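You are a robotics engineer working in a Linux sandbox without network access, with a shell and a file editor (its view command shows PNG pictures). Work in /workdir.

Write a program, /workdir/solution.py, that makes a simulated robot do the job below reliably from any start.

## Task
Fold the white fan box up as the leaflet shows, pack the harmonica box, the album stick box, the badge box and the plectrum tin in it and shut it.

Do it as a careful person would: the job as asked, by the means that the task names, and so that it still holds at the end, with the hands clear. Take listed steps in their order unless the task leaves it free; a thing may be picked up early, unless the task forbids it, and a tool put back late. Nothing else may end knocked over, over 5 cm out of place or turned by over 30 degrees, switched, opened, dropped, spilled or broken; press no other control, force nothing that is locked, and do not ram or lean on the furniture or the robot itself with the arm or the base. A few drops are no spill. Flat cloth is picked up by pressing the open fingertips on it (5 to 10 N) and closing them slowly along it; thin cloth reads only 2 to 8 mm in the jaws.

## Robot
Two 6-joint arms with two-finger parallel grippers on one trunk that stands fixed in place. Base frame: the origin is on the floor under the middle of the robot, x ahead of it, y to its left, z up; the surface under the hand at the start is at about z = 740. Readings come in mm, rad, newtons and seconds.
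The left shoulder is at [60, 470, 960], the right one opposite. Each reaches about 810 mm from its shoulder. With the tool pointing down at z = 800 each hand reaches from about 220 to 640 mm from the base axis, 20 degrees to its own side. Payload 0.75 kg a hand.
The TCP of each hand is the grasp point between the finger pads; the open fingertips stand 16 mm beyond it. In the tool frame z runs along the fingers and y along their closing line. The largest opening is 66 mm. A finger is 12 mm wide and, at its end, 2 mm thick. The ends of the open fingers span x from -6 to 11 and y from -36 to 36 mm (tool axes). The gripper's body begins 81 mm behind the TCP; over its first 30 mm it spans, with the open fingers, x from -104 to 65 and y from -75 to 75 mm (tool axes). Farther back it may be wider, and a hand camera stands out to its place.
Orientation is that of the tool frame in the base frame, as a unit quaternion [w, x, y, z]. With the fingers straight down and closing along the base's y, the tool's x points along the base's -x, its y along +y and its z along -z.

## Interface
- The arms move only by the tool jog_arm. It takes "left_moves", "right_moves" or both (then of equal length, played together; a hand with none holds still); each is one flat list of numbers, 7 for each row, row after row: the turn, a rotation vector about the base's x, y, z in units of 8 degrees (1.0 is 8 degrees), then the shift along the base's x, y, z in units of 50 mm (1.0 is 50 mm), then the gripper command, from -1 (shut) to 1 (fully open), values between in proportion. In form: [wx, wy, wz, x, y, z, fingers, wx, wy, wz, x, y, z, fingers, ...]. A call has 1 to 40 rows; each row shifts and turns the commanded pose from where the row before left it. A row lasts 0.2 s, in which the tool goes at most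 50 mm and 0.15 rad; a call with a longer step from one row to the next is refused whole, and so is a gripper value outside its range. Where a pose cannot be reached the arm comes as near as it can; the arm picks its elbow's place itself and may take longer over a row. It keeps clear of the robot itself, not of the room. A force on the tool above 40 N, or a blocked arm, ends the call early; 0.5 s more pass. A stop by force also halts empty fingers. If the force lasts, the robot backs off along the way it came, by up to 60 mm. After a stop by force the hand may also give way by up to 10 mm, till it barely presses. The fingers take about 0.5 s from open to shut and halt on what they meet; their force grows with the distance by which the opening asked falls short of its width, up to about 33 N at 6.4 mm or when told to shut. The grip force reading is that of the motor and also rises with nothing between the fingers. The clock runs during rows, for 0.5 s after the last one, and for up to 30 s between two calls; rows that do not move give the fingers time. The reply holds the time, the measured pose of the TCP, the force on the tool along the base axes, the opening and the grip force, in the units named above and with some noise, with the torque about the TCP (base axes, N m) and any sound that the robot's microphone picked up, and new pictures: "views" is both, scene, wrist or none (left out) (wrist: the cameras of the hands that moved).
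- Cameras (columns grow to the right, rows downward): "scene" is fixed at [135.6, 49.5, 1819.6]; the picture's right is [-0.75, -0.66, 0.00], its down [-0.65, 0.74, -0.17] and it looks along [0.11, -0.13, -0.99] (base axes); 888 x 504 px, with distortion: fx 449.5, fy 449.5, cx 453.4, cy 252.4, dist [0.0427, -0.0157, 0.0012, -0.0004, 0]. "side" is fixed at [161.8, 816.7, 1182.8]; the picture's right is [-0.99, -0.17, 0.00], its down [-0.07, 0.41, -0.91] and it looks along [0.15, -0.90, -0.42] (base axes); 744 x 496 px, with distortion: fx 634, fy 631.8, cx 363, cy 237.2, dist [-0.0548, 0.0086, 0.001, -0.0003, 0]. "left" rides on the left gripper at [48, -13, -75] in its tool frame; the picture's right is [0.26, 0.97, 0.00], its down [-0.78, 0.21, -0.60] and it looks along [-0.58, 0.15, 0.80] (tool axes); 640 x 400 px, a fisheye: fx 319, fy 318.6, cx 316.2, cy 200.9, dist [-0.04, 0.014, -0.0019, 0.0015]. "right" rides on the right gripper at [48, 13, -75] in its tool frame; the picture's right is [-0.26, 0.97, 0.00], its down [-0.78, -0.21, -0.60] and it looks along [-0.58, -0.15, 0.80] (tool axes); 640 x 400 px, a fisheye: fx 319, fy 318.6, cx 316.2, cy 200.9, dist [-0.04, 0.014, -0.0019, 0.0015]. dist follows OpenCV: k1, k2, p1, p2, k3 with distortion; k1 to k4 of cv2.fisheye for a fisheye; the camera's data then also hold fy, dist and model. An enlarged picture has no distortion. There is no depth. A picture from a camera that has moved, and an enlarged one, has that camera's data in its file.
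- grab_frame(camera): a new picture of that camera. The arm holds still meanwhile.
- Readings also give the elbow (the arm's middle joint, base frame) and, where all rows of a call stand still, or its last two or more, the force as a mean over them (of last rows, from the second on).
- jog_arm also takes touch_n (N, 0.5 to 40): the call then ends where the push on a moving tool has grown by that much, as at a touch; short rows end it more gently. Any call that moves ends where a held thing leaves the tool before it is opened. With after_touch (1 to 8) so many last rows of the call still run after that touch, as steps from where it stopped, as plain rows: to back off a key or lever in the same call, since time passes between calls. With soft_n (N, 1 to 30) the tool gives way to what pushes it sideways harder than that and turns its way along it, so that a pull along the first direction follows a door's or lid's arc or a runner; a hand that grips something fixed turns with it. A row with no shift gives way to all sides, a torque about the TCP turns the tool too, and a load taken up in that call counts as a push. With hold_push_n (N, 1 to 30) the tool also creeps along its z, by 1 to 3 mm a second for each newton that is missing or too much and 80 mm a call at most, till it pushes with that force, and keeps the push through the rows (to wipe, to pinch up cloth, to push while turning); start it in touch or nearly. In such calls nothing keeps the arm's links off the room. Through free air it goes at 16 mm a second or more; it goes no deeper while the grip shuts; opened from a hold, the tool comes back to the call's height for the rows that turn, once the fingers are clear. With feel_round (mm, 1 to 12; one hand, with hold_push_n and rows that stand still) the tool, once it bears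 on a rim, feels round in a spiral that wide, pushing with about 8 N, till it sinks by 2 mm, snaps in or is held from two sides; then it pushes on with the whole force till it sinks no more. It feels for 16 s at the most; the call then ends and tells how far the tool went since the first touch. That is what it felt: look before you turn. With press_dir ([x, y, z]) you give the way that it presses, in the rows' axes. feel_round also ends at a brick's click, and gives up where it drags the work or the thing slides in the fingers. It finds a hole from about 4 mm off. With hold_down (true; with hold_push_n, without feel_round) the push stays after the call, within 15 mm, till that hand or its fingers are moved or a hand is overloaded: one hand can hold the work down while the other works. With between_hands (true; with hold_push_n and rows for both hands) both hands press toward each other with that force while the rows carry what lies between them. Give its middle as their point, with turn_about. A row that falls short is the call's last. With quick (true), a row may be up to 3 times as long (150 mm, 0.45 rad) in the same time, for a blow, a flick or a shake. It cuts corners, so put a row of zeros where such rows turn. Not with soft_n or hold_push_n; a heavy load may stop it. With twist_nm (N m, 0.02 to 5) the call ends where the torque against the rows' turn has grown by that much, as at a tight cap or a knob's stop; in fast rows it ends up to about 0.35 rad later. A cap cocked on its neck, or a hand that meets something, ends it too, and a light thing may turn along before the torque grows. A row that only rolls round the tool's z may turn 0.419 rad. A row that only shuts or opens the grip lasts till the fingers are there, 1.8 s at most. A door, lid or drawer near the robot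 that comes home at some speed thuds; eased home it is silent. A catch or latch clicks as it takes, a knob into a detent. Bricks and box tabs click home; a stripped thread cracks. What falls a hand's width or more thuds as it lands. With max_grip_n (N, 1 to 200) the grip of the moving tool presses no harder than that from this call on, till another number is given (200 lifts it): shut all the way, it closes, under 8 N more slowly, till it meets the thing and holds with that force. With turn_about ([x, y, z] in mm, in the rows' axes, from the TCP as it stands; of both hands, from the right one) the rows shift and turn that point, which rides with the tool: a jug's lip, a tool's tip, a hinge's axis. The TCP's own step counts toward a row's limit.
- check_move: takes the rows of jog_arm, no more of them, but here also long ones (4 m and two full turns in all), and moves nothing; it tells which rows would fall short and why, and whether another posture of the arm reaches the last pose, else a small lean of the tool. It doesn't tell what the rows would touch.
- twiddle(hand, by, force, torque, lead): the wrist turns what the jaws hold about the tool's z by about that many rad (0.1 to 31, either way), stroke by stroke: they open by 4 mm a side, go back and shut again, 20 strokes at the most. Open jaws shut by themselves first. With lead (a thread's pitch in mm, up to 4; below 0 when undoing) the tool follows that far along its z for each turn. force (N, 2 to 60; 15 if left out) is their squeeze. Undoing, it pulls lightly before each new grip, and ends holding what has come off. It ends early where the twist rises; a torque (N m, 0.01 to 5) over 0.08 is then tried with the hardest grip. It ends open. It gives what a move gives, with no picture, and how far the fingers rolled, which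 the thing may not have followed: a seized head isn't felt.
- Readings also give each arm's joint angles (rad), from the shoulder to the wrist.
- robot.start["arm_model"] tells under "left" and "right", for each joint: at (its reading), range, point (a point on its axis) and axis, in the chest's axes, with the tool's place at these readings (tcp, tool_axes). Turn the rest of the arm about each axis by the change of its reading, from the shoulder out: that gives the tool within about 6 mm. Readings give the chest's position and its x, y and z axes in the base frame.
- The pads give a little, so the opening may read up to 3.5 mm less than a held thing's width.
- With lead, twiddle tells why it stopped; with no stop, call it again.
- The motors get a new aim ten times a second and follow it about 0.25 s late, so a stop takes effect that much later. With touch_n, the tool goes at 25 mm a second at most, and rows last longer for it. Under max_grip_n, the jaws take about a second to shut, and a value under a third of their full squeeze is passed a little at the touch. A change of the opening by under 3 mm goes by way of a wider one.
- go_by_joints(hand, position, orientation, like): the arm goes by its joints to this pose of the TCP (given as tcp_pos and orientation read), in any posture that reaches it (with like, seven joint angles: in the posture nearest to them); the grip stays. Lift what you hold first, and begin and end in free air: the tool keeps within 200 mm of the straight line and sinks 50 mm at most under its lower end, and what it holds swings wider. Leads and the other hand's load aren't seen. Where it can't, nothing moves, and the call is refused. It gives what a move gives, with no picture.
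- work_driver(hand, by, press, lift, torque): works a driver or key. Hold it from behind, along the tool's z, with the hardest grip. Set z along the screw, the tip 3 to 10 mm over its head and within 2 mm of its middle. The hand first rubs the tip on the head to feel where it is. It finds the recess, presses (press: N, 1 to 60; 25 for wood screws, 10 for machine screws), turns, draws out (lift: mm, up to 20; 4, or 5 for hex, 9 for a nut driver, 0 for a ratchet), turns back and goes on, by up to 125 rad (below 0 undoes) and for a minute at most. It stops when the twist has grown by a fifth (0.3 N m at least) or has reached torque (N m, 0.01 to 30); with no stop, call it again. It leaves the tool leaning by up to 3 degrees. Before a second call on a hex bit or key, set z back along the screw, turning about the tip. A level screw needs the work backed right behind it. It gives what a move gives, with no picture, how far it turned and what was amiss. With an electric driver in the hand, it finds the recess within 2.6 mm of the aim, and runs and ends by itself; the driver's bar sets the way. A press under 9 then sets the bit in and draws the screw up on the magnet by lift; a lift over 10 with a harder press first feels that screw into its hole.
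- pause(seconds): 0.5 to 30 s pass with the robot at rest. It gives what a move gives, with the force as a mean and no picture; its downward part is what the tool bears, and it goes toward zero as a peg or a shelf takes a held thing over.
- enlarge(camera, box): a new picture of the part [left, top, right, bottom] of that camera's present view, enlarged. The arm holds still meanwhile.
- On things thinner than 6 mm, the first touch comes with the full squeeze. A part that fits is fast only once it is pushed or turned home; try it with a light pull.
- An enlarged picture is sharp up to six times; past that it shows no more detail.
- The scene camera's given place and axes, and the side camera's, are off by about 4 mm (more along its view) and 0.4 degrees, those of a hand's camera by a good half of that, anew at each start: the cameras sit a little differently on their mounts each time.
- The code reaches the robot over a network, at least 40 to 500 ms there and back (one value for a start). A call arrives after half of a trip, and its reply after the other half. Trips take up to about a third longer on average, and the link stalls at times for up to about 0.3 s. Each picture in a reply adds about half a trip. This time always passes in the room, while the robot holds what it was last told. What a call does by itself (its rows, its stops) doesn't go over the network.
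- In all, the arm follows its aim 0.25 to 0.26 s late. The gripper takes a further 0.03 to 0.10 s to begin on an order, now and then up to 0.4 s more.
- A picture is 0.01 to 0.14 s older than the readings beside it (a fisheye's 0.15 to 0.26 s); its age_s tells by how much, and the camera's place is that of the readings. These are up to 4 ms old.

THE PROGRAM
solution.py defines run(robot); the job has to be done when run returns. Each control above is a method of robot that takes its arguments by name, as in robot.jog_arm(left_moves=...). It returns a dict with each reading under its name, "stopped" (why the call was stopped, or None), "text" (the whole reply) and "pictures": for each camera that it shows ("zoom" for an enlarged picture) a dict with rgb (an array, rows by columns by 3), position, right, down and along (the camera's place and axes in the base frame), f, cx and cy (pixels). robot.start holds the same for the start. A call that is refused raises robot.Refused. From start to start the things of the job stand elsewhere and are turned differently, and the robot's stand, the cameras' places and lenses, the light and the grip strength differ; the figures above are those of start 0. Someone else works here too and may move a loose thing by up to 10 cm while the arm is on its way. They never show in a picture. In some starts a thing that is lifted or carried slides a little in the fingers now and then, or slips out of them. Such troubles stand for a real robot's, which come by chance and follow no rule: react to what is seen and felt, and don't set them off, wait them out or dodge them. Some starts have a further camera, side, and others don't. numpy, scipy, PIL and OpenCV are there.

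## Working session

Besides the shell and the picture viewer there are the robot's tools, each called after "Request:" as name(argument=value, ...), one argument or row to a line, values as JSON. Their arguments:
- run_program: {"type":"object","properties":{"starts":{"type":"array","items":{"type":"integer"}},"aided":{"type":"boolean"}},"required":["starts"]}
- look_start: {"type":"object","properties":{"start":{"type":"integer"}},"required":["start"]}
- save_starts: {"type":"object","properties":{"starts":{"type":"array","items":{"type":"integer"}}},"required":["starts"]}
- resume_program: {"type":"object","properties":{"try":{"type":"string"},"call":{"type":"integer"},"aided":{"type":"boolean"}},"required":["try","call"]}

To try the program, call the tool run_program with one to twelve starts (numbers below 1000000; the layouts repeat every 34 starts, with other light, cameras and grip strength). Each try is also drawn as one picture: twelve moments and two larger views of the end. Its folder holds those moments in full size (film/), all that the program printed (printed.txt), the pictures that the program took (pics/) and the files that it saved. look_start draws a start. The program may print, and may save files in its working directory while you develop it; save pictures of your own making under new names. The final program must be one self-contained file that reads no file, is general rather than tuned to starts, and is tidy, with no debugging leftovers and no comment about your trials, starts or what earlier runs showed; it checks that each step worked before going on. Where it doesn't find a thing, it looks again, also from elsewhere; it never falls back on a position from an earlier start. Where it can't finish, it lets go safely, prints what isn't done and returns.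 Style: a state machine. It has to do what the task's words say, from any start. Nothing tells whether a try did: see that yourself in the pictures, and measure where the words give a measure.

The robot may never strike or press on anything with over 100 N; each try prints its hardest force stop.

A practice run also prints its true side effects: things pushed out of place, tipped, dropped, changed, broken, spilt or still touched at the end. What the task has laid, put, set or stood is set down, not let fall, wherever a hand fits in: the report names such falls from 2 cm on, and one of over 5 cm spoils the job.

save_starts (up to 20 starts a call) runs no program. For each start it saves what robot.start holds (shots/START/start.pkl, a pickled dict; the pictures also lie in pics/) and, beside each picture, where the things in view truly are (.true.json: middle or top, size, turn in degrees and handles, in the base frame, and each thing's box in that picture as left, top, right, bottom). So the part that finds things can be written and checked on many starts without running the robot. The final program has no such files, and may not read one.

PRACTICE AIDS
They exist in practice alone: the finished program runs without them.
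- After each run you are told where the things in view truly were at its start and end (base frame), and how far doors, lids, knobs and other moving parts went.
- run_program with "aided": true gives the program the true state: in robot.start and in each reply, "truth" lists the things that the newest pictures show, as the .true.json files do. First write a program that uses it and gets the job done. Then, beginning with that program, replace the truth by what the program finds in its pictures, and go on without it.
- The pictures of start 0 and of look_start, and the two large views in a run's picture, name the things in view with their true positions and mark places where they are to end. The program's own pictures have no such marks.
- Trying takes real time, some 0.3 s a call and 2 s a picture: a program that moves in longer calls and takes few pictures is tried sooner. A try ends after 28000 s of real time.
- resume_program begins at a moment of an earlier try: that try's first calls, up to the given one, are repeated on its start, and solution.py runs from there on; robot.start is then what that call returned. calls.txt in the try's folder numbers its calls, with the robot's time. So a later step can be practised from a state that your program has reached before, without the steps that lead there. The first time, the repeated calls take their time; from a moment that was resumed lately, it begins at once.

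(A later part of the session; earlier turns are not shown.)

```bash
cd /workdir; wc -l src/*.py; cat src/a.py
```

```text
   386 src/a.py
   427 src/b.py
   460 src/c.py
    35 src/collect.py
   627 src/d.py
   118 src/dev.py
  2053 total
"""Fold the white fan box, pack the four things into it and shut it.

Lengths are in mm, forces in N, angles in degrees unless a name says otherwise.
The box frame has its origin under the middle of the box's floor, X pointing
away from the robot, Y toward the lid and Z up.
"""
import re
from collections import Counter
from dataclasses import dataclass, field, replace
from itertools import product

import cv2
import numpy as np
from scipy.optimize import least_squares
from scipy.spatial.transform import Rotation

X, Y, Z = np.eye(3)
ZERO = np.zeros(3)
HANDS = ("left", "right")
OTHER = {"left": "right", "right": "left"}
OPEN = 66.0                     # widest opening of the jaws
TIP = 16.0                      # fingertips beyond the TCP
JOINTS = [0, 1, 3, 4, 5, 6]     # the joints that move, among the seven that are read


class Fault(Exception):
    """A step did not have the effect that it should have."""


# ---------------------------------------------------------------- geometry

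def vec(*values):
    return np.array(values, float)


def norm(v):
    return float(np.linalg.norm(v))


def unit(v):
    return np.asarray(v, float) / norm(v)


def cos_sin(angle):
    return np.cos(np.radians(angle)), np.sin(np.radians(angle))


def rot(rotvec):
    angle = norm(rotvec)
    if angle < 1e-12:
        return np.eye(3)
    x, y, z = np.asarray(rotvec) / angle
    k = np.array([[0, -z, y], [z, 0, -x], [-y, x, 0]])
    return np.eye(3) + np.sin(angle) * k + (1 - np.cos(angle)) * k @ k


def turn(axis, angle):
    return rot(axis * np.radians(angle))


def rotvec(matrix):
    return Rotation.from_matrix(matrix).as_rotvec()


def tool(azimuth, tilt):
    """Tool axes with the fingers down, tilted toward an azimuth and closing across it."""
    return turn(Z, azimuth) @ turn(Y, -tilt) @ np.diag([-1.0, 1.0, -1.0])


@dataclass
class Pose:
    p: np.ndarray
    R: np.ndarray

    def __matmul__(self, other):
        return Pose(self.p + self.R @ other.p, self.R @ other.R)

    def __call__(self, points):
        return np.asarray(points, float) @ self.R.T + self.p

    def inverse(self):
        return Pose(-self.R.T @ self.p, self.R.T)

    def nudged(self, change):
        """Shifted (mm) and turned (degrees) in its own axes."""
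        return self @ Pose(change[:3], rot(np.radians(change[3:6])))


# ---------------------------------------------------------------- the arms

class Chain:
    """Kinematics of one arm, up to the point between its fingertips."""

    def __init__(self, model, chest):
        self.at = np.array(model["at"])[JOINTS]
        self.limits = np.array(model["range"])[JOINTS]
        self.axes = np.array([chest.R @ unit(model["axis"][i]) for i in JOINTS])
        self.points = chest(np.array(model["point"])[JOINTS])
        axes = Rotation.from_matrix(chest.R @ np.array(model["tool_axes"]).T).as_matrix()
        self.home = Pose(chest(model["tcp"]) + TIP * axes[:, 2], axes)

    def links(self, q):
        """Fingertip pose, and every joint's axis and place."""
        R, t = np.eye(3), np.zeros(3)
        axes, points = np.empty((6, 3)), np.empty((6, 3))
        for i in range(6):
            axes[i], points[i] = R @ self.axes[i], R @ self.points[i] + t
            r = rot(self.axes[i] * (q[i] - self.at[i]))
            t, R = t + R @ (self.points[i] - r @ self.points[i]), R @ r
        return Pose(t, R) @ self.home, axes, points

    def forward(self, q):
        return self.links(q)[0]

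    def inverse(self, pose):
        """Elbow-up joint angles for a pose, and how far they fall short of it."""
        shoulder, elbow, wrist = self.points[[1, 2, 4]]
        upper, fore = norm(elbow - shoulder), norm(wrist - elbow)

        def spread(w):
            r = min(norm(w), upper + fore - 0.1)
            rise = np.arccos(np.clip((upper**2 + r**2 - fore**2) / (2 * upper * r), -1, 1))
            bend = np.arccos(np.clip((r**2 - upper**2 - fore**2) / (2 * upper * fore), -1, 1))
            return vec(np.arctan2(w[1], w[0]) * self.axes[0, 2], np.arccos(w[2] / norm(w)) - rise, bend)

        change = pose.R @ self.home.R.T
        w = pose.p + change @ (wrist - self.home.p) - shoulder
        zero = self.at[:3] - spread(wrist - shoulder)
        q = np.zeros(6)
        for _ in range(60):
            q[:3] = zero + spread(w)
            if q[1] < self.limits[1, 1] - 0.01:
                break
            w[:2] *= 0.997
        arm = np.eye(3)
        for i in range(3):
            arm = arm @ rot(self.axes[i] * (q[i] - self.at[i]))
        basis = np.array([self.axes[3], self.axes[4], np.cross(self.axes[3], self.axes[4])]).T
        m = basis.T @ arm.T @ change @ rot(self.axes[4] * self.at[4]) @ basis
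        q[3:] = (np.arctan2(m[1, 0], -m[2, 0]) + self.at[3], np.arccos(np.clip(m[0, 0], -1, 1)),
                 np.arctan2(m[0, 1], m[0, 2]) + self.at[5])
        q[3:] = (q[3:] + np.pi) % (2 * np.pi) - np.pi
        q = np.clip(q, self.limits[:, 0], self.limits[:, 1])
        got = self.forward(q)
        return q, norm(got.p - pose.p) + 200 * norm(rotvec(got.R @ pose.R.T))


@dataclass
class Aim:
    """A waypoint of the fingertips. What is left out stays as it was."""
    p: np.ndarray = None
    R: np.ndarray = None
    opening: float = None
    force: np.ndarray = None    # to be exerted there
    speed: float = None         # mm a row
    firm: np.ndarray = None     # keeps the joints' friction loaded along this direction
    swing: bool = False         # go by the joints, though no lower than a straight line's lower end


class Arm:
    """One soft arm: its calibration, and the commands that bring it where it should be."""
    STIFFNESS = vec(90, 320, 220, 80, 100, 15)                      # N m / rad
    PLAY = vec(5, 5.2, 8.5, 2.5, 2.8, 7.5) / 1000                   # rad lost to friction
    PLAY_BY_LOAD = vec(0, 0.85, 0, 0, 0, 0) / 1000
    SAG = vec(-0.7, 3.5, 7, 1, 0.7, -2) / 1000
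    SAG_BY_LOAD = vec(0, 2, 0, 6, 9, 0) / 1000
    TURN = 0.115                                                    # rad a row

    def __init__(self, chain):
        self.chain = chain
        self.offset = np.zeros(6)       # true less read joint angles, rad
        self.mount = np.zeros(6)        # the hand camera's place less its nominal one
        self.trim = np.zeros(6)
        self.lead = np.zeros(6)
        self.read = self.q = self.loaded = self.command = chain.at
        self.aim = Aim(chain.home.p, chain.home.R, OPEN, ZERO)
        self.force, self.torque, self.opening = ZERO, ZERO, OPEN

    def take(self, reply, hand):
        w, x, y, z = reply[hand + "_orientation"]
        R = Rotation.from_quat([x, y, z, w]).as_matrix()
        self.reported = Pose(np.array(reply[hand + "_tcp_pos"]) + TIP * R[:, 2], R)
        q, short = self.chain.inverse(self.reported)
        self.read = q if short < 1.5 else np.array(reply[hand + "_joint angles"])[JOINTS]
        self.force, self.torque = np.array(reply[hand + "_wrist_force"]), np.array(reply[hand + "_ft_torque"])
        self.opening = reply[hand + "_gripper_width"]

    @property
    def pose(self):
        return self.chain.forward(self.read + self.offset)

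    def cost(self, pose):
        """How awkward a pose is for the arm; 10 or more when it is out of reach."""
        q, short = self.chain.inverse(pose)
        stretch = norm(self.chain.links(q)[2][4] - self.chain.points[1])
        return (10 * short + abs(q[3]) + 0.5 * abs(q[5]) + 4 * max(0, 0.6 - q[4]) + 4 * max(0, q[4] - 1.9)
                + 20 * max(0, abs(q[5]) - 2.6) + max(0, stretch - 570) / 5)

    def reaches(self, pose):
        q, short = self.chain.inverse(pose)
        return short < 1 and q[1] - self.offset[1] < self.chain.limits[1, 1] - 0.03

    @property
    def error(self):
        return self.pose.p - self.aim.p

    @staticmethod
    def weight(tip, axes, points):
        """The torque that the arm's own weight puts on each joint."""
        masses = [(0.8, (points[1] + points[2]) / 2, 1), (0.9, (points[2] + points[4]) / 2, 3),
                  (0.9, 0.6 * points[4] + 0.4 * tip.p - 8 * tip.R[:, 0], 5)]
        return sum(-0.0098 * kg * np.cross(axes, at - points)[:, 2] * (np.arange(6) <= last) for kg, at, last in masses)

    def drive(self, q, aim):
        """Set the joint command that gives q and the aim's force, despite sag and friction."""
        tip, axes, points = self.chain.links(q)
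        jacobian, weight = np.cross(axes, tip.p - points), self.weight(tip, axes, points)
        loaded = q + jacobian @ aim.force / 1000 / self.STIFFNESS
        if aim.firm is None:
            self.lead = np.clip(self.lead + (loaded - self.loaded) / 0.001, -1, 1)
        else:
            self.lead = np.clip(np.sign(jacobian @ aim.firm) + (q - self.q) / 0.002, -1, 1)
        self.q, self.loaded, self.aim = q, loaded, aim
        self.command = (loaded - self.offset - self.trim - self.SAG - self.SAG_BY_LOAD * weight
                        + self.lead * (self.PLAY + self.PLAY_BY_LOAD * abs(weight)))

    def plan(self, way):
        """One (joint angles, aim) for each row along the waypoints."""
        rows, q, last = [], self.q, self.aim
        for aim in way:
            aim = replace(aim, **{k: getattr(last, k) for k in ("p", "R", "opening", "force")
                                  if getattr(aim, k) is None})
            speed, twist = aim.speed or 33, rotvec(aim.R @ last.R.T)
            if aim.swing:
                end = self.chain.inverse(aim)[0]
                poses = [self.chain.forward(q + (end - q) * t) for t in np.linspace(0, 1, 9)]
                count = max(abs(end - q).max() / 0.2, *(
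                    8 * max(norm(a.p - b.p) / speed, norm(rotvec(a.R @ b.R.T)) / self.TURN)
                    for a, b in zip(poses, poses[1:])))
            else:
                count = max(norm(aim.p - last.p) / speed, norm(twist) / self.TURN)
            count = int(np.ceil(max(count, norm(aim.force - last.force) / 8, 1) - 1e-6))
            for t in np.arange(1, count + 1) / count:
                if aim.swing:
                    joints = q + (end - q) * t
                    pose = self.chain.forward(joints)
                    if pose.p[2] < min(last.p[2], aim.p[2]) - 1:
                        pose.p[2] = min(last.p[2], aim.p[2]) - 1
                        joints = self.chain.inverse(pose)[0]
                else:
                    pose = Pose(last.p + (aim.p - last.p) * t, rot(twist * t) @ last.R)
                    joints = self.chain.inverse(pose)[0]
                rows.append((joints, Aim(pose.p, pose.R, last.opening + (aim.opening - last.opening) * t,
                                         last.force + (aim.force - last.force) * t, firm=aim.firm)))
            q, last = rows[-1]
        return rows

    def row(self, q, aim):
        before = self.chain.forward(self.command)
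        self.drive(q, aim)
        after = self.chain.forward(self.command)
        shift = after.p - before.p - TIP * (after.R - before.R)[:, 2]
        return [*(rotvec(after.R @ before.R.T) / np.radians(8)), *(shift / 50),
                np.clip(2 * aim.opening / OPEN - 1, -1, 1)]

    def give_way(self):
        """Aim at the place where the arm stands, as the robot does after a stop."""
        self.lead = np.zeros(6)
        self.q = self.loaded = self.read + self.offset
        self.aim, self.command = Aim(self.pose.p, self.pose.R, self.aim.opening, ZERO), self.read


class Rig:
    """The robot: both arms, the cameras and the microphone."""

    def __init__(self, robot):
        self.robot = robot
        chest = Pose(np.array(robot.start["chest position"], float),
                     Rotation.from_matrix(np.array(robot.start["chest axes"]).T).as_matrix())
        self.arms = {h: Arm(Chain(robot.start["arm_model"][h], chest)) for h in HANDS}
        self.scene = robot.start["pictures"]["scene"]
        self.scene_fix = Pose(ZERO, np.eye(3))
        self.white = {"scene": white_of(self.scene)}
        self.clicks = 0
        self.take(robot.start)
        for arm in self.arms.values():
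            arm.give_way()

    def take(self, reply):
        for hand, arm in self.arms.items():
            if hand + "_tcp_pos" in reply:
                arm.take(reply, hand)
        self.clicks += sum(line.count("click") for line in reply["text"].splitlines() if "heard" in line)
        return reply

    def call(self, name, **arguments):
        try:
            return self.take(getattr(self.robot, name)(**arguments))
        except self.robot.Refused as refusal:
            raise Fault(f"{name} was refused: {refusal}") from None

    def anchor(self, hand, pose):
        """Go to a pose in free air by an absolute command, from which the rows then count."""
        arm = self.arms[hand]
        arm.trim = np.zeros(6)
        arm.drive(arm.chain.inverse(pose)[0], Aim(pose.p, pose.R, arm.aim.opening, ZERO))
        self.send_command(hand)

    def send_command(self, hand):
        arm = self.arms[hand]
        sent = arm.chain.forward(arm.command)
        x, y, z, w = Rotation.from_matrix(sent.R).as_quat().tolist()
        self.call("go_by_joints", hand=hand, position=(sent.p - TIP * sent.R[:, 2]).tolist(),
                  orientation=[w, x, y, z], like=np.insert(arm.command, 2, 0).tolist())

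    def restore_commands(self):
        """Take up the commands that a stop has dropped. A hand too near the other one goes on from where it stands."""
        for hand, arm in self.arms.items():
            try:
                self.send_command(hand)
            except Fault:
                arm.command = arm.read

    def move(self, rest=0, settle=False, loaded=False, **ways):
        """Lead one or both hands along waypoints; with settle, learn from where they end in free air.

        Card that slides out of the jaws also stops a call, which matters only to a loaded hand.
        """
        plans = {h: self.arms[h].plan(way) for h, way in ways.items()}
        done, count = 0, max(map(len, plans.values())) + rest
        while done < count:
            arguments, steps = {}, range(done, min(done + 40, count))
            before = {hand: dict(vars(self.arms[hand])) for hand in plans}
            for hand, plan in plans.items():
                rows = np.array([self.arms[hand].row(*plan[min(i, len(plan) - 1)]) for i in steps])
                arguments[hand + "_moves"] = rows.ravel().tolist()
                if max(map(norm, rows[:, :3])) > 1.07 or max(map(norm, rows[:, 3:6])) > 0.995:
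                    arguments["quick"] = True
            reply = self.call("jog_arm", **arguments)
            if reply["stopped"]:
                if loaded or "left the tool" not in reply["stopped"]:
                    for arm in self.arms.values():
                        arm.give_way()
                    raise Fault(reply["stopped"])
                row = re.search(r"row (\d+)", reply["stopped"])
                steps = steps[:int(row[1])] if row else steps
                for hand, plan in plans.items():
                    vars(self.arms[hand]).update(before[hand])
                    self.arms[hand].take(reply, hand)
                    for i in steps:
                        self.arms[hand].drive(*plan[min(i, len(plan) - 1)])
                self.restore_commands()
            for mm, rad in re.findall(r"short by ([\d.]+) mm and ([\d.]+) rad", reply["text"]):
                if float(mm) > 6 or float(rad) > 0.07:
                    raise Fault("a hand fell short of its aim")
            done += len(steps)
        if settle:
            for hand in plans:
                arm = self.arms[hand]
                if norm(arm.chain.forward(arm.q).p - arm.pose.p) > 15:
                    raise Fault(f"the {hand} hand is not where it was sent")
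                arm.trim = arm.trim + 0.7 * (arm.read + arm.offset - arm.q)

    def go(self, hand, *way, **options):
        self.move(**{hand: way}, **options)

    def hand_view(self, hand):
        picture = self.call("grab_frame", camera=hand)["pictures"][hand]
        arm = self.arms[hand]
        seat = arm.reported.inverse() @ camera_pose(picture)
        white = self.white.setdefault(hand, white_of(picture))
        return View(picture, arm.pose @ seat.nudged(arm.mount), white, hand, arm.read, seat)

    def scene_view(self, around=None):
        """The whole scene picture, or the part of it around some points, enlarged."""
        if around is None:
            picture = self.call("grab_frame", camera="scene")["pictures"]["scene"]
        else:
            whole = View(self.scene, self.scene_fix @ camera_pose(self.scene), None)
            uv = whole.project(around)
            box = np.clip([uv.min(0), uv.max(0)], 0, whole.size).astype(int)
            if (box[1] - box[0]).min() < 16:
                return self.scene_view()
            picture = self.call("enlarge", camera="scene", box=box.ravel().tolist())["pictures"]["zoom"]
        return View(picture, self.scene_fix @ camera_pose(picture), self.white["scene"])
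```

```bash
cd /workdir; cat src/c.py
```

```text
# ---------------------------------------------------------------- the bench

BOARD_TOP = 749.0
BOARD_DEPTH = 330.0
SITE = vec(408, -90, BOARD_TOP)     # where both hands reach all of the box
STAND_FRONT = 187.0                 # the grippers have to stay ahead of the robot's stand
REST = {"left": Pose(vec(80, 230, 960), tool(-85, 0)), "right": Pose(vec(80, -230, 960), tool(85, 0))}


@dataclass(eq=False)
class Hold:
    """Where on its middle line a hand presses the card on the board."""
    hand: str
    y: float
    R: np.ndarray
    opening: float = 50


FLOOR_BY_LEFT = Hold("left", 35, tool(-90, 40))
FLOOR_BY_LEFT_NARROW = Hold("left", 35, tool(-90, 42), 30)
FLOOR_BY_RIGHT = Hold("right", -30, tool(90, 35))
LID_BY_RIGHT = Hold("right", 140, tool(90, 40))
LID_BY_LEFT = Hold("left", 170, tool(-90, 30))


class Bench:
    """What is known of the box and the board, and the moves that every step uses."""

    def __init__(self, robot):
        self.rig = Rig(robot)
        self.arms = self.rig.arms
        self.box = None
        self.view = None            # the latest look at the box
        self.locked = set()         # creases that no longer spring back
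        self.resting = set()
        self.holder = None          # the hand that presses the card on the board

    def at(self, p, R, opening, by=None, force=ZERO, speed=None, firm=None, swing=False):
        """An aim in the box frame; with by, p is the inner face of the finger that pushes that way."""
        p, frame = np.asarray(p, float), self.box.pose
        if by is not None:
            p = p + R[:, 1] * np.sign(R[:, 1] @ by) * opening / 2
        return Aim(frame(p), frame.R @ R, opening, frame.R @ force, speed,
                   None if firm is None else frame.R @ firm, swing)

    def where(self, hand, by=None):
        """Where the fingertips, or the one that pushes along by, are in the box frame."""
        arm = self.arms[hand]
        pose = self.box.pose.inverse() @ arm.pose
        return pose.p if by is None else pose.p - pose.R[:, 1] * np.sign(pose.R[:, 1] @ by) * arm.opening / 2

    def lag(self, hand, direction):
        """How far the hand is short of its aim along a direction of the box frame."""
        return -self.arms[hand].error @ self.box.pose.R @ direction

    def raised(self, hand, height):
        p = self.arms[hand].aim.p
        return Aim(vec(p[0], p[1], max(p[2], BOARD_TOP + height)), force=ZERO, speed=25)

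    def approach(self, hand, aim, height=110):
        """The way over the top to an aim in free air."""
        self.resting.discard(hand)
        if self.holder == hand:
            self.holder = None
        above = vec(aim.p[0], aim.p[1], max(aim.p[2], BOARD_TOP + height))
        return [Aim(force=ZERO), self.raised(hand, height), Aim(above, aim.R, aim.opening, ZERO, 40, swing=True),
                replace(aim, speed=aim.speed or 25)]

    def retire(self, *hands, height=130):
        for hand in hands:
            if hand not in self.resting:
                if self.holder == hand:
                    self.holder = None
                self.rig.go(hand, Aim(force=ZERO), self.raised(hand, height))
                self.rig.anchor(hand, REST[hand])
                self.resting.add(hand)

    def look(self, *expected):
        """Find the box anew from above, folded as known or in whichever of the expected ways fits best."""
        boxes = [self.box.folded(angles) for angles in expected or [{}]]
        corners = np.vstack([box.corners() for box in boxes])
        for margin, least in ((45, 0.45), (170, 0.33)):
            self.view, fits = self.rig.scene_view(with_margin(corners, margin)), []
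            for box in boxes:
                creases = [name for name, angle in box.angles.items() if angle and name not in self.locked]
                moved = search_box(self.view, box, margin, range(-margin // 6, margin // 6 + 1, 3))
                fits += [fit_box(self.view, guess, creases) for guess in (box, moved)]
            found, count, share = max(fits, key=lambda f: f[1] * f[2])
            if count >= 50 and share >= least:
                self.box = found
                return
        raise Fault("the box is not to be seen")

    def is_folded(self, crease, angle, short):
        """Whether a panel stands at about this angle: no card shows where it would be if it lay flat or fell short."""
        return all(white_share(self.view, self.box.folded({crease: angle}), {crease: less}) < 0.45 for less in {0, short})

    def can_hold(self, hold, pose):
        return self.arms[hold.hand].reaches(pose @ Pose(vec(0, hold.y, -20), hold.R))

    def hold(self, hold):
        """Press the card on the board with both fingertips."""
        hand, R, opening = hold.hand, hold.R, hold.opening
        p = vec(0, hold.y, CARD + 5.5 * abs(R[2, 0]))
        self.rig.go(hand, *self.approach(hand, self.at(p + 9 * Z, R, opening), 125), settle=True)
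        self.rig.go(hand, self.at(p, R, opening, speed=5), self.at(p, R, opening, force=-28 * Z))
        self.look()
        if abs(self.where(hand)[2] - p[2]) > 7 or norm(self.where(hand) - p) > 20:
            raise Fault(f"the {hand} hand did not come down on the card")
        self.holder = hand

    def is_off(self, stand, mm, degrees):
        off = stand.inverse() @ self.box.pose
        return norm(off.p) > mm or norm(rotvec(off.R)) > np.radians(degrees)

    def bring(self, goal, point=ZERO):
        """Slide the card under the holding hand until the box frame, and above all this point of it, lies as at goal."""
        arm, lag = self.arms[self.holder], 3.0
        press = max(arm.aim.force[2], -28) * Z
        for slack in (3, 3, 3, 4, 5, 6, 8):
            change = goal @ self.box.pose.inverse()
            way, twist = (goal(point) - self.box.pose(point)) * [1, 1, 0], np.degrees(rotvec(change.R)[2])
            if abs(way[0]) < slack and abs(way[1]) < 2 * slack and abs(twist) < 0.7 * slack:
                return
            end = change @ arm.pose
            along = unit((end.p - arm.pose.p) * [1, 1, 0] + 1e-6 * X)
            end.p[2] = arm.aim.p[2]
            R = turn(Z, np.clip(twist / 2, -2, 2)) @ rot(Z * rotvec(end.R @ arm.aim.R.T)[2]) @ arm.aim.R
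            self.rig.go(self.holder, Aim(force=5 * along + 0.43 * press), Aim(end.p + lag * along, R, speed=8), Aim(force=press))
            lag = np.clip(-arm.error @ along, 1, 8)
            self.box = Box(goal, self.box.angles)
            self.look()
        raise Fault("the card does not slide to where the hands reach it")

    def crowding(self, hand, aim):
        """How much farther from the robot an aim must be for the gripper to clear the stand."""
        arm = self.arms[hand]
        sent = arm.chain.forward(arm.chain.inverse(aim)[0] - arm.offset)
        return STAND_FRONT - sent([(x, y, -97) for x in (-20, 20) for y in (-75, 75)])[:, 0].min()


# ---------------------------------------------------------------- folding

def poker(inward, R, lean=14, yaw=8):
    """Tool axes near R whose rear finger leans out and leads with its low corner, to catch an edge."""
    z = R[:, 2] / abs(R[2, 2])
    z = unit(z - inward * (z @ inward) + inward * np.tan(np.radians(lean)))
    back = (inward * (z @ inward) - z) * [1, 1, 0]
    y = turn(Z, yaw * np.sign(np.cross(back, inward)[2])) @ inward * np.sign(R[:, 1] @ inward)
    x = unit(np.cross(turn(np.cross(y, Z) * np.sign(y @ inward), lean) @ y, z))
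    return np.array([x, np.cross(z, x), z]).T


class Folder(Bench):
    """The folds. Card springs back, so each crease is bent past where it should stay."""

    def touch_edge(self, hand, edge, inward, R):
        """Slide one fingertip along the board against a cut edge; returns where it is."""
        edge = edge + 5.5 * R[:, 0] * np.sign(R[2, 0])

        def at(depth, force=ZERO, z=0, **more):
            return self.at(edge + depth * inward + z * Z, R, OPEN, inward, force, **more)

        self.rig.go(hand, at(-7, z=5, speed=25), settle=True)
        self.rig.go(hand, at(-7, speed=5), at(-7, -8 * Z), at(-7, 4 * inward - 8 * Z),
                    at(1, 4 * inward - 8 * Z, speed=4), at(1, 10 * inward - 8 * Z, firm=inward))
        return self.where(hand, inward)

    def arc(self, start, inward, R, length, angles, push, lift):
        """Carry an edge round its crease by pushing it toward the crease."""
        way = [self.at(start, R, OPEN, inward, push * inward - Z, firm=inward)]
        for a in angles:
            c, n = cos_sin(a)
            force = push * (inward * c - Z * n) + lift * (0.43 * a + 6.8) / 12 * (inward * n + Z * c)
            way.append(self.at(start + length * (inward * (1 - c) + Z * n), R, OPEN, inward, force, 8, inward))
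        return way

    def lift_edge(self, hand, edge, inward, R, length, lift, top):
        """Get a fingertip under a panel that lies flat, and raise it. A first small lift leaves the gap."""
        edge = vec(*edge)
        way = self.approach(hand, self.at(edge - 7 * inward + 25 * Z, R, OPEN, inward))
        self.rig.move(**{hand: way, self.holder: [Aim(force=-32 * Z - 4 * self.box.pose.R @ inward)]})
        for attempt in range(3):
            if attempt:
                self.rig.go(hand, self.at(edge - 7 * inward + 40 * Z, R, OPEN, inward))
            start = self.touch_edge(hand, edge, inward, R)
            self.rig.go(hand, *self.arc(start, inward, R, length, [np.degrees(7 / length)], 10, lift),
                        self.at(start + 4.5 * Z, R, OPEN, inward, 5 * inward, 3),
                        self.at(start + 4.5 * Z - 5 * inward, R, OPEN, inward, speed=3))
            start = self.touch_edge(hand, edge, inward, R)
            self.rig.go(hand, *self.arc(start, inward, R, length, np.arange(10, top + 1, 10), 9, lift))
            if self.lag(hand, inward) > -5:
                break
        return start

    def fold_side(self, s):
        inward = -s * X
        R = poker(inward, tool(90, 17))
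        self.lift_edge("right", (s * 139.4, -42, 0), inward, R, 51, 2.3, 40)
        way = []
        for a in range(60, 136, 15):
            c, n = cos_sin(a)
            x, z = (51 * c, min(51 * n - 4, 38)) if a < 90 else (38 * c, 3 + 38 * n - c * (a - 90) / 20)
            way.append(self.at((s * (89 + x + 1.5 * n), -40, z), R, OPEN, inward, 4.6 * (inward * n + Z * c), 14))
        self.rig.go("right", *way, *[self.at((s * x, -40, z), R, OPEN, inward, speed=20)
                                     for x, z in ((55, 25), (80, 50), (85, 80))])

    def fold_ear(self, hand, s, end):
        """Sweep an ear round, at the front (end -1) or the back (end 1) of a side wall."""
        inward = -s * X

        def at(a, z, speed):
            c, n = cos_sin(a)
            R = turn(np.cross(inward, Z), np.interp(a, [20, 130], [4, -8])) @ tool(-end * 90, 28)
            return self.at(vec(s * (94 - 42 * n), end * (68.5 + 42 * c), z) + 6 * R[:, 0], R, 36, inward, speed=speed)

        self.rig.go(hand, *self.approach(hand, at(-38, 25, 22), 85), settle=True)
        self.rig.go(hand, *[at(a, np.interp(a, [20, 135], [25, 17]), 14) for a in range(-15, 136, 15)],
                    *[at(a, 17, 16) for a in range(115, 20, -22)], at(20, 22, 16), at(20, 80, 16))

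    def fold_front(self):
        """Bend the top crease of the front wall while that still lies low, then raise the wall."""
        x = self.lift_edge("right", (0, -178.2, 0), Y, poker(Y, tool(0, 10)), 56, 1.5, 30)[0]

        def at(y, z, push, lean, lift=0, speed=8):
            return self.at((x, y, z), poker(Y, tool(0, 10), lean), OPEN, Y, push * Y + lift * Z, speed)

        self.rig.go("right", at(-167, 44, 4, 11, 1), at(-158, 54, 5, 6), at(-142, 63, 4, 2, -1),
                    at(-120, 67, 4, 0, -1), at(-98, 62, 4, 0, -1))
        self.rig.go("right", at(-120, 63, 0, 2, speed=14), at(-150, 52, 0, 10, speed=14), at(-175, 36, 0, 20, speed=14),
                    at(-165, 20, 0, 24, speed=14), at(-145, 5, 0, 24, speed=14), at(-138, 1, 0, 24, -3),
                    at(-114, 1, 5, 24, -2, 5))
        self.rig.go("right", *[at(-71 - 42 * c - 1.5 * n, 1 + 42 * n, 2.5 * n, 24 - a / 9, 2.5 * c)
                               for a in (20, 45, 70, 88) for c, n in [cos_sin(a)]])
        self.rig.go("right", at(-100, 30, 0, 14), at(-135, 25, 0, 14), at(-165, 35, 0, 14, speed=30),
                    at(-185, 46, 0, 14, speed=30))

    def jaws(self, outer, inner, press=0, speed=None):
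        """The right hand across the front wall, with its fingertips at these (Y, Z)."""
        span = np.subtract(inner, outer)
        R = rot(X * np.arctan2(span[1], span[0])) @ tool(0, 3)
        return self.at((6, *np.add(outer, inner) / 2), R, min(OPEN, norm(span)), force=-press * Z, speed=speed)

    def at_side(self, s, x, z, opening, press=0, speed=None):
        """The left hand astride a side wall, leaning so that shutting it sets the wall upright."""
        return self.at((s * x, 28, z), turn(Y, -15 * s) @ tool(-90, 35), opening, s * X, -press * Z, speed)

    def clamp_side(self, s):
        """Pin the floor with the inner fingertip, and bring the wall up with the outer one."""
        self.rig.go("left", *self.approach("left", self.at_side(s, 76, 30, 62, speed=22), 85),
                    self.at_side(s, 82, 13, 56, speed=8), settle=True)
        self.rig.go("left", self.at_side(s, 84, 6, 56, speed=5),
                    *[self.at_side(s, 84, 6, opening, 12) for opening in np.linspace(56, 16, 9)], rest=2)

    def unclamp_side(self, s):
        self.rig.go("left", *[self.at_side(s, 84, 6, opening, 12) for opening in np.linspace(21, 50, 6)],
                    self.at_side(s, 84, 6, 54), self.at_side(s, 80, 16, 60, speed=8), self.at_side(s, 74, 85, 62, speed=25))

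    def roll_front(self):
        """Roll the inner wall over the ears and down.

        The ears of side walls that lean out stand too high and get dragged inward. So the roll
        halts with the inner wall level, and the left hand sets each side wall upright to free its ear.
        """
        jaws = self.jaws
        self.rig.go("right", *self.approach("right", jaws((-190, 80), (-159, 110))), jaws((-181, 40), (-150, 70)), settle=True)
        self.rig.go("right", jaws((-121, 44), (-90, 74), speed=10), jaws((-95, 44), (-65, 74), speed=10),
                    jaws((-78, 36), (-44, 72), speed=8), jaws((-74, 33), (-32, 66), speed=8), jaws((-74, 33), (-28, 60), speed=5))
        self.clamp_side(1)
        self.unclamp_side(1)
        self.clamp_side(-1)
        self.look({"front": 88, "top": 70, "inner": 8, **{(name, s): 88 for name in ("side", "front ear") for s in (1, -1)}})
        pin = [replace(self.arms["left"].aim)]
        self.rig.move(left=pin, right=[jaws(outer, inner, 3, 6) for outer, inner in (
            ((-74, 30), (-27, 53)), ((-74, 26), (-29, 38)), ((-74, 21), (-37, 25)))], rest=1)
        if self.lag("right", -Z) > 12:
            self.back_out("the inner wall does not go down past the ears")
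        self.rig.go("right", jaws((-74, 15), (-43, 17), 3, 5), Aim(), Aim(), jaws((-74, 5), (-43, 5), 3, 5), rest=2)
        for _ in range(4):
            self.pinch_foot()
            if self.arms["right"].opening < 18:
                self.seat_tabs()
            if self.arms["right"].opening < 10.2:
                break
        if self.arms["right"].opening > 14:
            self.back_out("the inner wall does not close on the front wall")
        self.unclamp_side(-1)
        self.retire("left")
        self.free_front()

    def back_out(self, why):
        """Let the roll unwind while the left hand still pins the card, which could else stay wedged in the jaws."""
        z = self.where("right")[2]
        self.rig.go("right", *[self.jaws(outer, inner, speed=8) for outer, inner in (
            ((-76, z), (-18, z)), ((-76, 33), (-14, 50)), ((-78, 36), (-28, 76)), ((-110, 55), (-70, 100)))])
        self.unclamp_side(-1)
        self.retire("left")
        raise Fault(why)

    def astride(self, z, opening, press=0):
        """The right hand on both faces of the front wall, which stays where it is as the jaws shut."""
        outer = np.interp(opening, [5, 32], [-70, -74])
        return self.jaws((outer, z), (outer + opening, z), press, 5)

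    def pinch_foot(self):
        """The tabs scrape over the floor, so the inner wall is pushed home at its very foot."""
        wide = min(32, self.arms["right"].opening + 6)
        self.rig.go("right", Aim(force=ZERO, opening=wide), self.astride(5, wide, 3), Aim(), Aim(),
                    *[self.astride(5, opening, 1) for opening in np.linspace(wide, 3, 6)[1:]], rest=2)

    def seat_tabs(self):
        """Stroke the doubled wall downward with a light pinch, which draws the tabs into their slots."""
        def at(z, opening, press=0, speed=5):
            return self.jaws((-67.5 - opening / 2, z), (-67.5 + opening / 2, z), press, speed)

        self.rig.go("right", at(7, 12), at(7, 12), at(30, 12), at(30, 7.5), at(30, 7.5), at(30, 7.5, 20), at(18, 7.5, 22), rest=2)

    def press_front(self):
        """Press on top of the front wall, so that its tabs snap into their slots."""
        R = tool(90, 0)
        self.rig.go("right", *self.approach("right", self.at((0, -67, 63), R, OPEN), 80), settle=True)
        self.rig.go("right", *[self.at((0, -67, 53), R, OPEN, force=-f * Z, speed=4) for f in (5, 12, 20, 30)], rest=3)
        height = self.where("right")[2]
        self.rig.go("right", self.at((0, -67, 53), R, OPEN), self.at((0, -67, 80), R, OPEN))
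        return height

    def grip_front(self, z=20):
        R = turn(X, -1.5) @ tool(0, 6)
        self.rig.go("right", *self.approach("right", self.at((0, -67.5, z + 2), R, 40, speed=20), 80), settle=True)
        self.rig.go("right", *[self.at((0, -67.5, z), R, opening) for opening in (30, 20, 12, 6, 3)],
                    Aim(force=-6 * Z), rest=2)
        if not 5 < self.arms["right"].opening < 13:
            raise Fault("the right hand does not have the front wall")
        self.holder = "right"

    def free_front(self):
        self.rig.go("right", Aim(force=ZERO), *[Aim(opening=w) for w in (10, 20, 40, 60, 60)], self.raised("right", 90))
        self.holder = None

    def tuck_back_ear(self, s):
        """Bend a back ear nearly flat against its side wall, so that it stays square."""
        R = turn(Y, -s * (14 if s > 0 else 3)) @ tool(-90, 32)

        def at(x, y, speed, push=0, z=16):
            return self.at((s * x, y, z), R, 44, s * X, push * s * X, speed)

        self.rig.go("left", *self.approach("left", at(58, 135, 22), 85), settle=True)
        self.rig.go("left", at(58, 70, 14), at(60, 46, 12), at(72, 35, 6), at(86, 32, 4, 4), rest=1)
        self.rig.go("left", at(72, 35, 4), at(60, 46, 6), at(56, 62, 6), at(56, 100, 14), at(56, 110, 33, z=85))

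    def fold_wing(self, s):
        inward = -s * X
        self.lift_edge("left", (s * 127, 205, 0), inward, poker(inward, tool(-90, 17)), 42.5, 2.6, 40)
        way = []
        for a in range(60, 181, 15):
            c, n = cos_sin(a)
            R = poker(inward, tool(-90, np.interp(a, [60, 120], [17, 32])))
            x, z = ((42.5 * c, min(42.5 * n - 4, 30)) if a < 90
                    else (30 * c, 1.5 + 30 * n - c * (a - 90) / 20 + 5 * abs(R[2, 0])))
            way.append(self.at((s * (84.5 + x + 1.5 * n), 203, z), R, OPEN, inward, 5 * (inward * n + Z * c), 12))
        self.rig.go("left", *way, self.at((s * 54, 203, z - 2), R, OPEN, inward, -16 * Z), rest=2)
        self.rig.go("left", *[self.at((s * x, 203, z), R, OPEN, inward, speed=speed) for x, z, speed in (
            (56, 20, 5), (66, 32, 6), (80, 36, 6), (98, 36, 8), (100, 80, 20))])

    def raise_by_wing(self):
        """Start the back wall's crease by lifting the lid at its near wing."""
        def at(a, opening, dz=0, speed=14):
            R = turn(X, a)
            return self.at(vec(-84.5, 72, 1.5 + dz) + R @ vec(0, 118 + a / 25, 16), R @ tool(-90, 40), opening, speed=speed)

        self.rig.go("left", *self.approach("left", at(0, 40, speed=20), 90), settle=True)
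        self.rig.go("left", at(0, 20), at(0, 8), at(0, 0), rest=2)
        if self.arms["left"].opening < 0.8:
            raise Fault("the left hand does not have the wing")
        self.rig.go("left", *[at(a, 0) for a in (10, 20, 30, 40, 52, 40, 30, 18)], at(18, 10), at(18, 40), at(18, 40, 80, 25))

    def fold_back_and_flap(self):
        """Stand the back wall up from under the lid's end, then take the flap and fold it on the way down."""
        def under(y, z, lean=35, speed=16):
            return self.at((0, y, z), turn(X, -lean) @ tool(0, 0), OPEN, -Y, speed=speed)

        def behind(a, lean=35):
            c, n = cos_sin(a)
            return under(72 + 199 * c + 2 * n, 199 * n - 2 * c, lean)

        def on_flap(a, flap, opening):
            (c, n), R = cos_sin(a), turn(X, flap - 90) @ tool(0, 0)
            return self.at(vec(0, 72 + 185 * c, 1.5 + 185 * n) - 14 * R[:, 2], R, opening, speed=16)

        self.rig.go("left", *self.approach("left", under(308, 25, speed=25), 130), settle=True)
        self.rig.go("left", under(306, 6, speed=8), under(272, 6, speed=10), *map(behind, (12, 24, 36, 48, 60, 70)),
                    behind(80, 37), behind(92, 40))
        self.rig.go("left", behind(80, 37), behind(68), behind(54, 34), on_flap(56, 57, 40), on_flap(56, 57, 20),
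                    on_flap(56, 57, 0), rest=3)
        if self.arms["left"].opening < 0.8:
            self.rig.go("left", Aim(opening=OPEN))
            raise Fault("the left hand does not have the flap")
        self.rig.go("left", *[on_flap(a, np.interp(a, [8, 56], [110, 57]), 0) for a in (45, 35, 25, 16, 8)])
        held = self.arms["left"].opening >= 0.8
        self.rig.go("left", on_flap(10, 100, 0), on_flap(13, 92, 0), on_flap(14, 85, 20), on_flap(15, 80, OPEN),
                    self.at((0, 270, 150), tool(0, 0), OPEN))
        if not held:
            raise Fault("the flap has slipped out of the left hand")

    def shut_lid(self):
        """The left hand brings the lid over; the right backs the tray and then steers the flap inside."""
        pusher = tool(90, 45)

        def left(y, z, lean=45, opening=0, speed=16, force=ZERO):
            return self.at((0, y, z), turn(X, -lean) @ tool(0, 0), opening, Y, force, speed)

        def behind(a, r):
            c, n = cos_sin(a)
            return left(72 + r * c + 3 * n, r * n - 3 * c)

        def on_lid(a, lean, opening=64, speed=3, press=3, brace=0):
            """The front finger on the lid, and the rear one braced against the back wall."""
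            c, n = cos_sin(a)
            return left(72 - 56 * c + 3 * n, 52.5 + 56 * n + 3 * c, lean, opening, speed, -press * (Z + 0.7 * Y) - brace * Y)

        def at_back(y, lean, push=0):
            return self.at((0, y, 42), turn(X, -lean) @ tool(0, 0), 64, -Y, -push * Y, 6)

        def right(y, z, speed=8, force=ZERO):
            return self.at(vec(0, y, z) + 5.5 * pusher[:, 0], pusher, 50, force=force, speed=speed)

        def on_flap(a, push):
            (c, n), (fc, fn) = cos_sin(27), cos_sin(a)
            return right(74 - 133 * c + 27 * fc + 1.5 * fn, 52.5 + 133 * n + 27 * fn - 1.5 * fc, 10, push * vec(0, -fn, fc))

        self.rig.move(left=self.approach("left", left(305, 30, speed=25), 150),
                      right=self.approach("right", right(-85, 48, 15), 100), settle=True)
        self.rig.move(left=[left(300, 8, speed=8), left(255, 8, speed=10), behind(14, 172)], right=[right(-73.5, 48, 4)])
        self.rig.go("left", *[behind(a, r) for a, r in ((30, 172), (45, 172), (60, 170), (70, 155), (80, 125), (88, 105))],
                    left(78, 100, 62, 0), left(78, 100, 62, 30), left(78, 100, 62, 64), at_back(100, 62), at_back(74, 62), rest=1)
        self.rig.go("left", *[at_back(74, lean, 3) for lean in (58, 54, 50, 46, 42, 39)], on_lid(27, 36, speed=4))
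        self.rig.go("right", right(-85, 48, 4), right(-120, 60, 15), right(-125, 130, 20),
                    on_flap(170, 0), on_flap(195, 0), on_flap(220, 2), on_flap(240, 4), on_flap(260, 5))
        for _ in range(4):
            self.rig.move(left=[on_lid(27, 36, brace=4), on_lid(20, 31, brace=4)], right=[on_flap(260, 5), right(-53, 74, force=6 * Y)])
            if self.lag("left", -Z) < 2.5:
                break
            # the wings' corners land on the back ears until the back wall is right home
            self.box = Box(on_board(self.box.pose, (0, -4, 0)), self.box.angles)
            self.rig.move(left=[on_lid(31, 38, brace=4)], right=[on_flap(260, 5)], rest=1)
        self.rig.move(left=[on_lid(12, 26, brace=4)], right=[right(-54, 68, force=6 * Y)])
        self.rig.move(left=[on_lid(12, 26)], right=[right(-66, 70, 4), right(-90, 80)])
        self.rig.go("left", on_lid(6, 22, 61))
        self.rig.go("left", on_lid(6, 22, 61, press=0), left(22, 66, 20, OPEN, 4), left(24, 100, 20, OPEN, 10))

    def press_lid(self):
        """Ease the lid down flush with the walls; returns how high the fingertips came to rest."""
        R = tool(90, 0)
        self.rig.go("right", *self.approach("right", self.at((0, -42, 88), R, OPEN), 120), rest=1, settle=True)
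        self.rig.go("right", self.at((0, -42, 54), R, OPEN, force=-Z, speed=4), rest=2)
        height = self.where("right")[2]
        self.rig.go("right", self.at((0, -42, 80), R, OPEN, speed=5))
        return height
```

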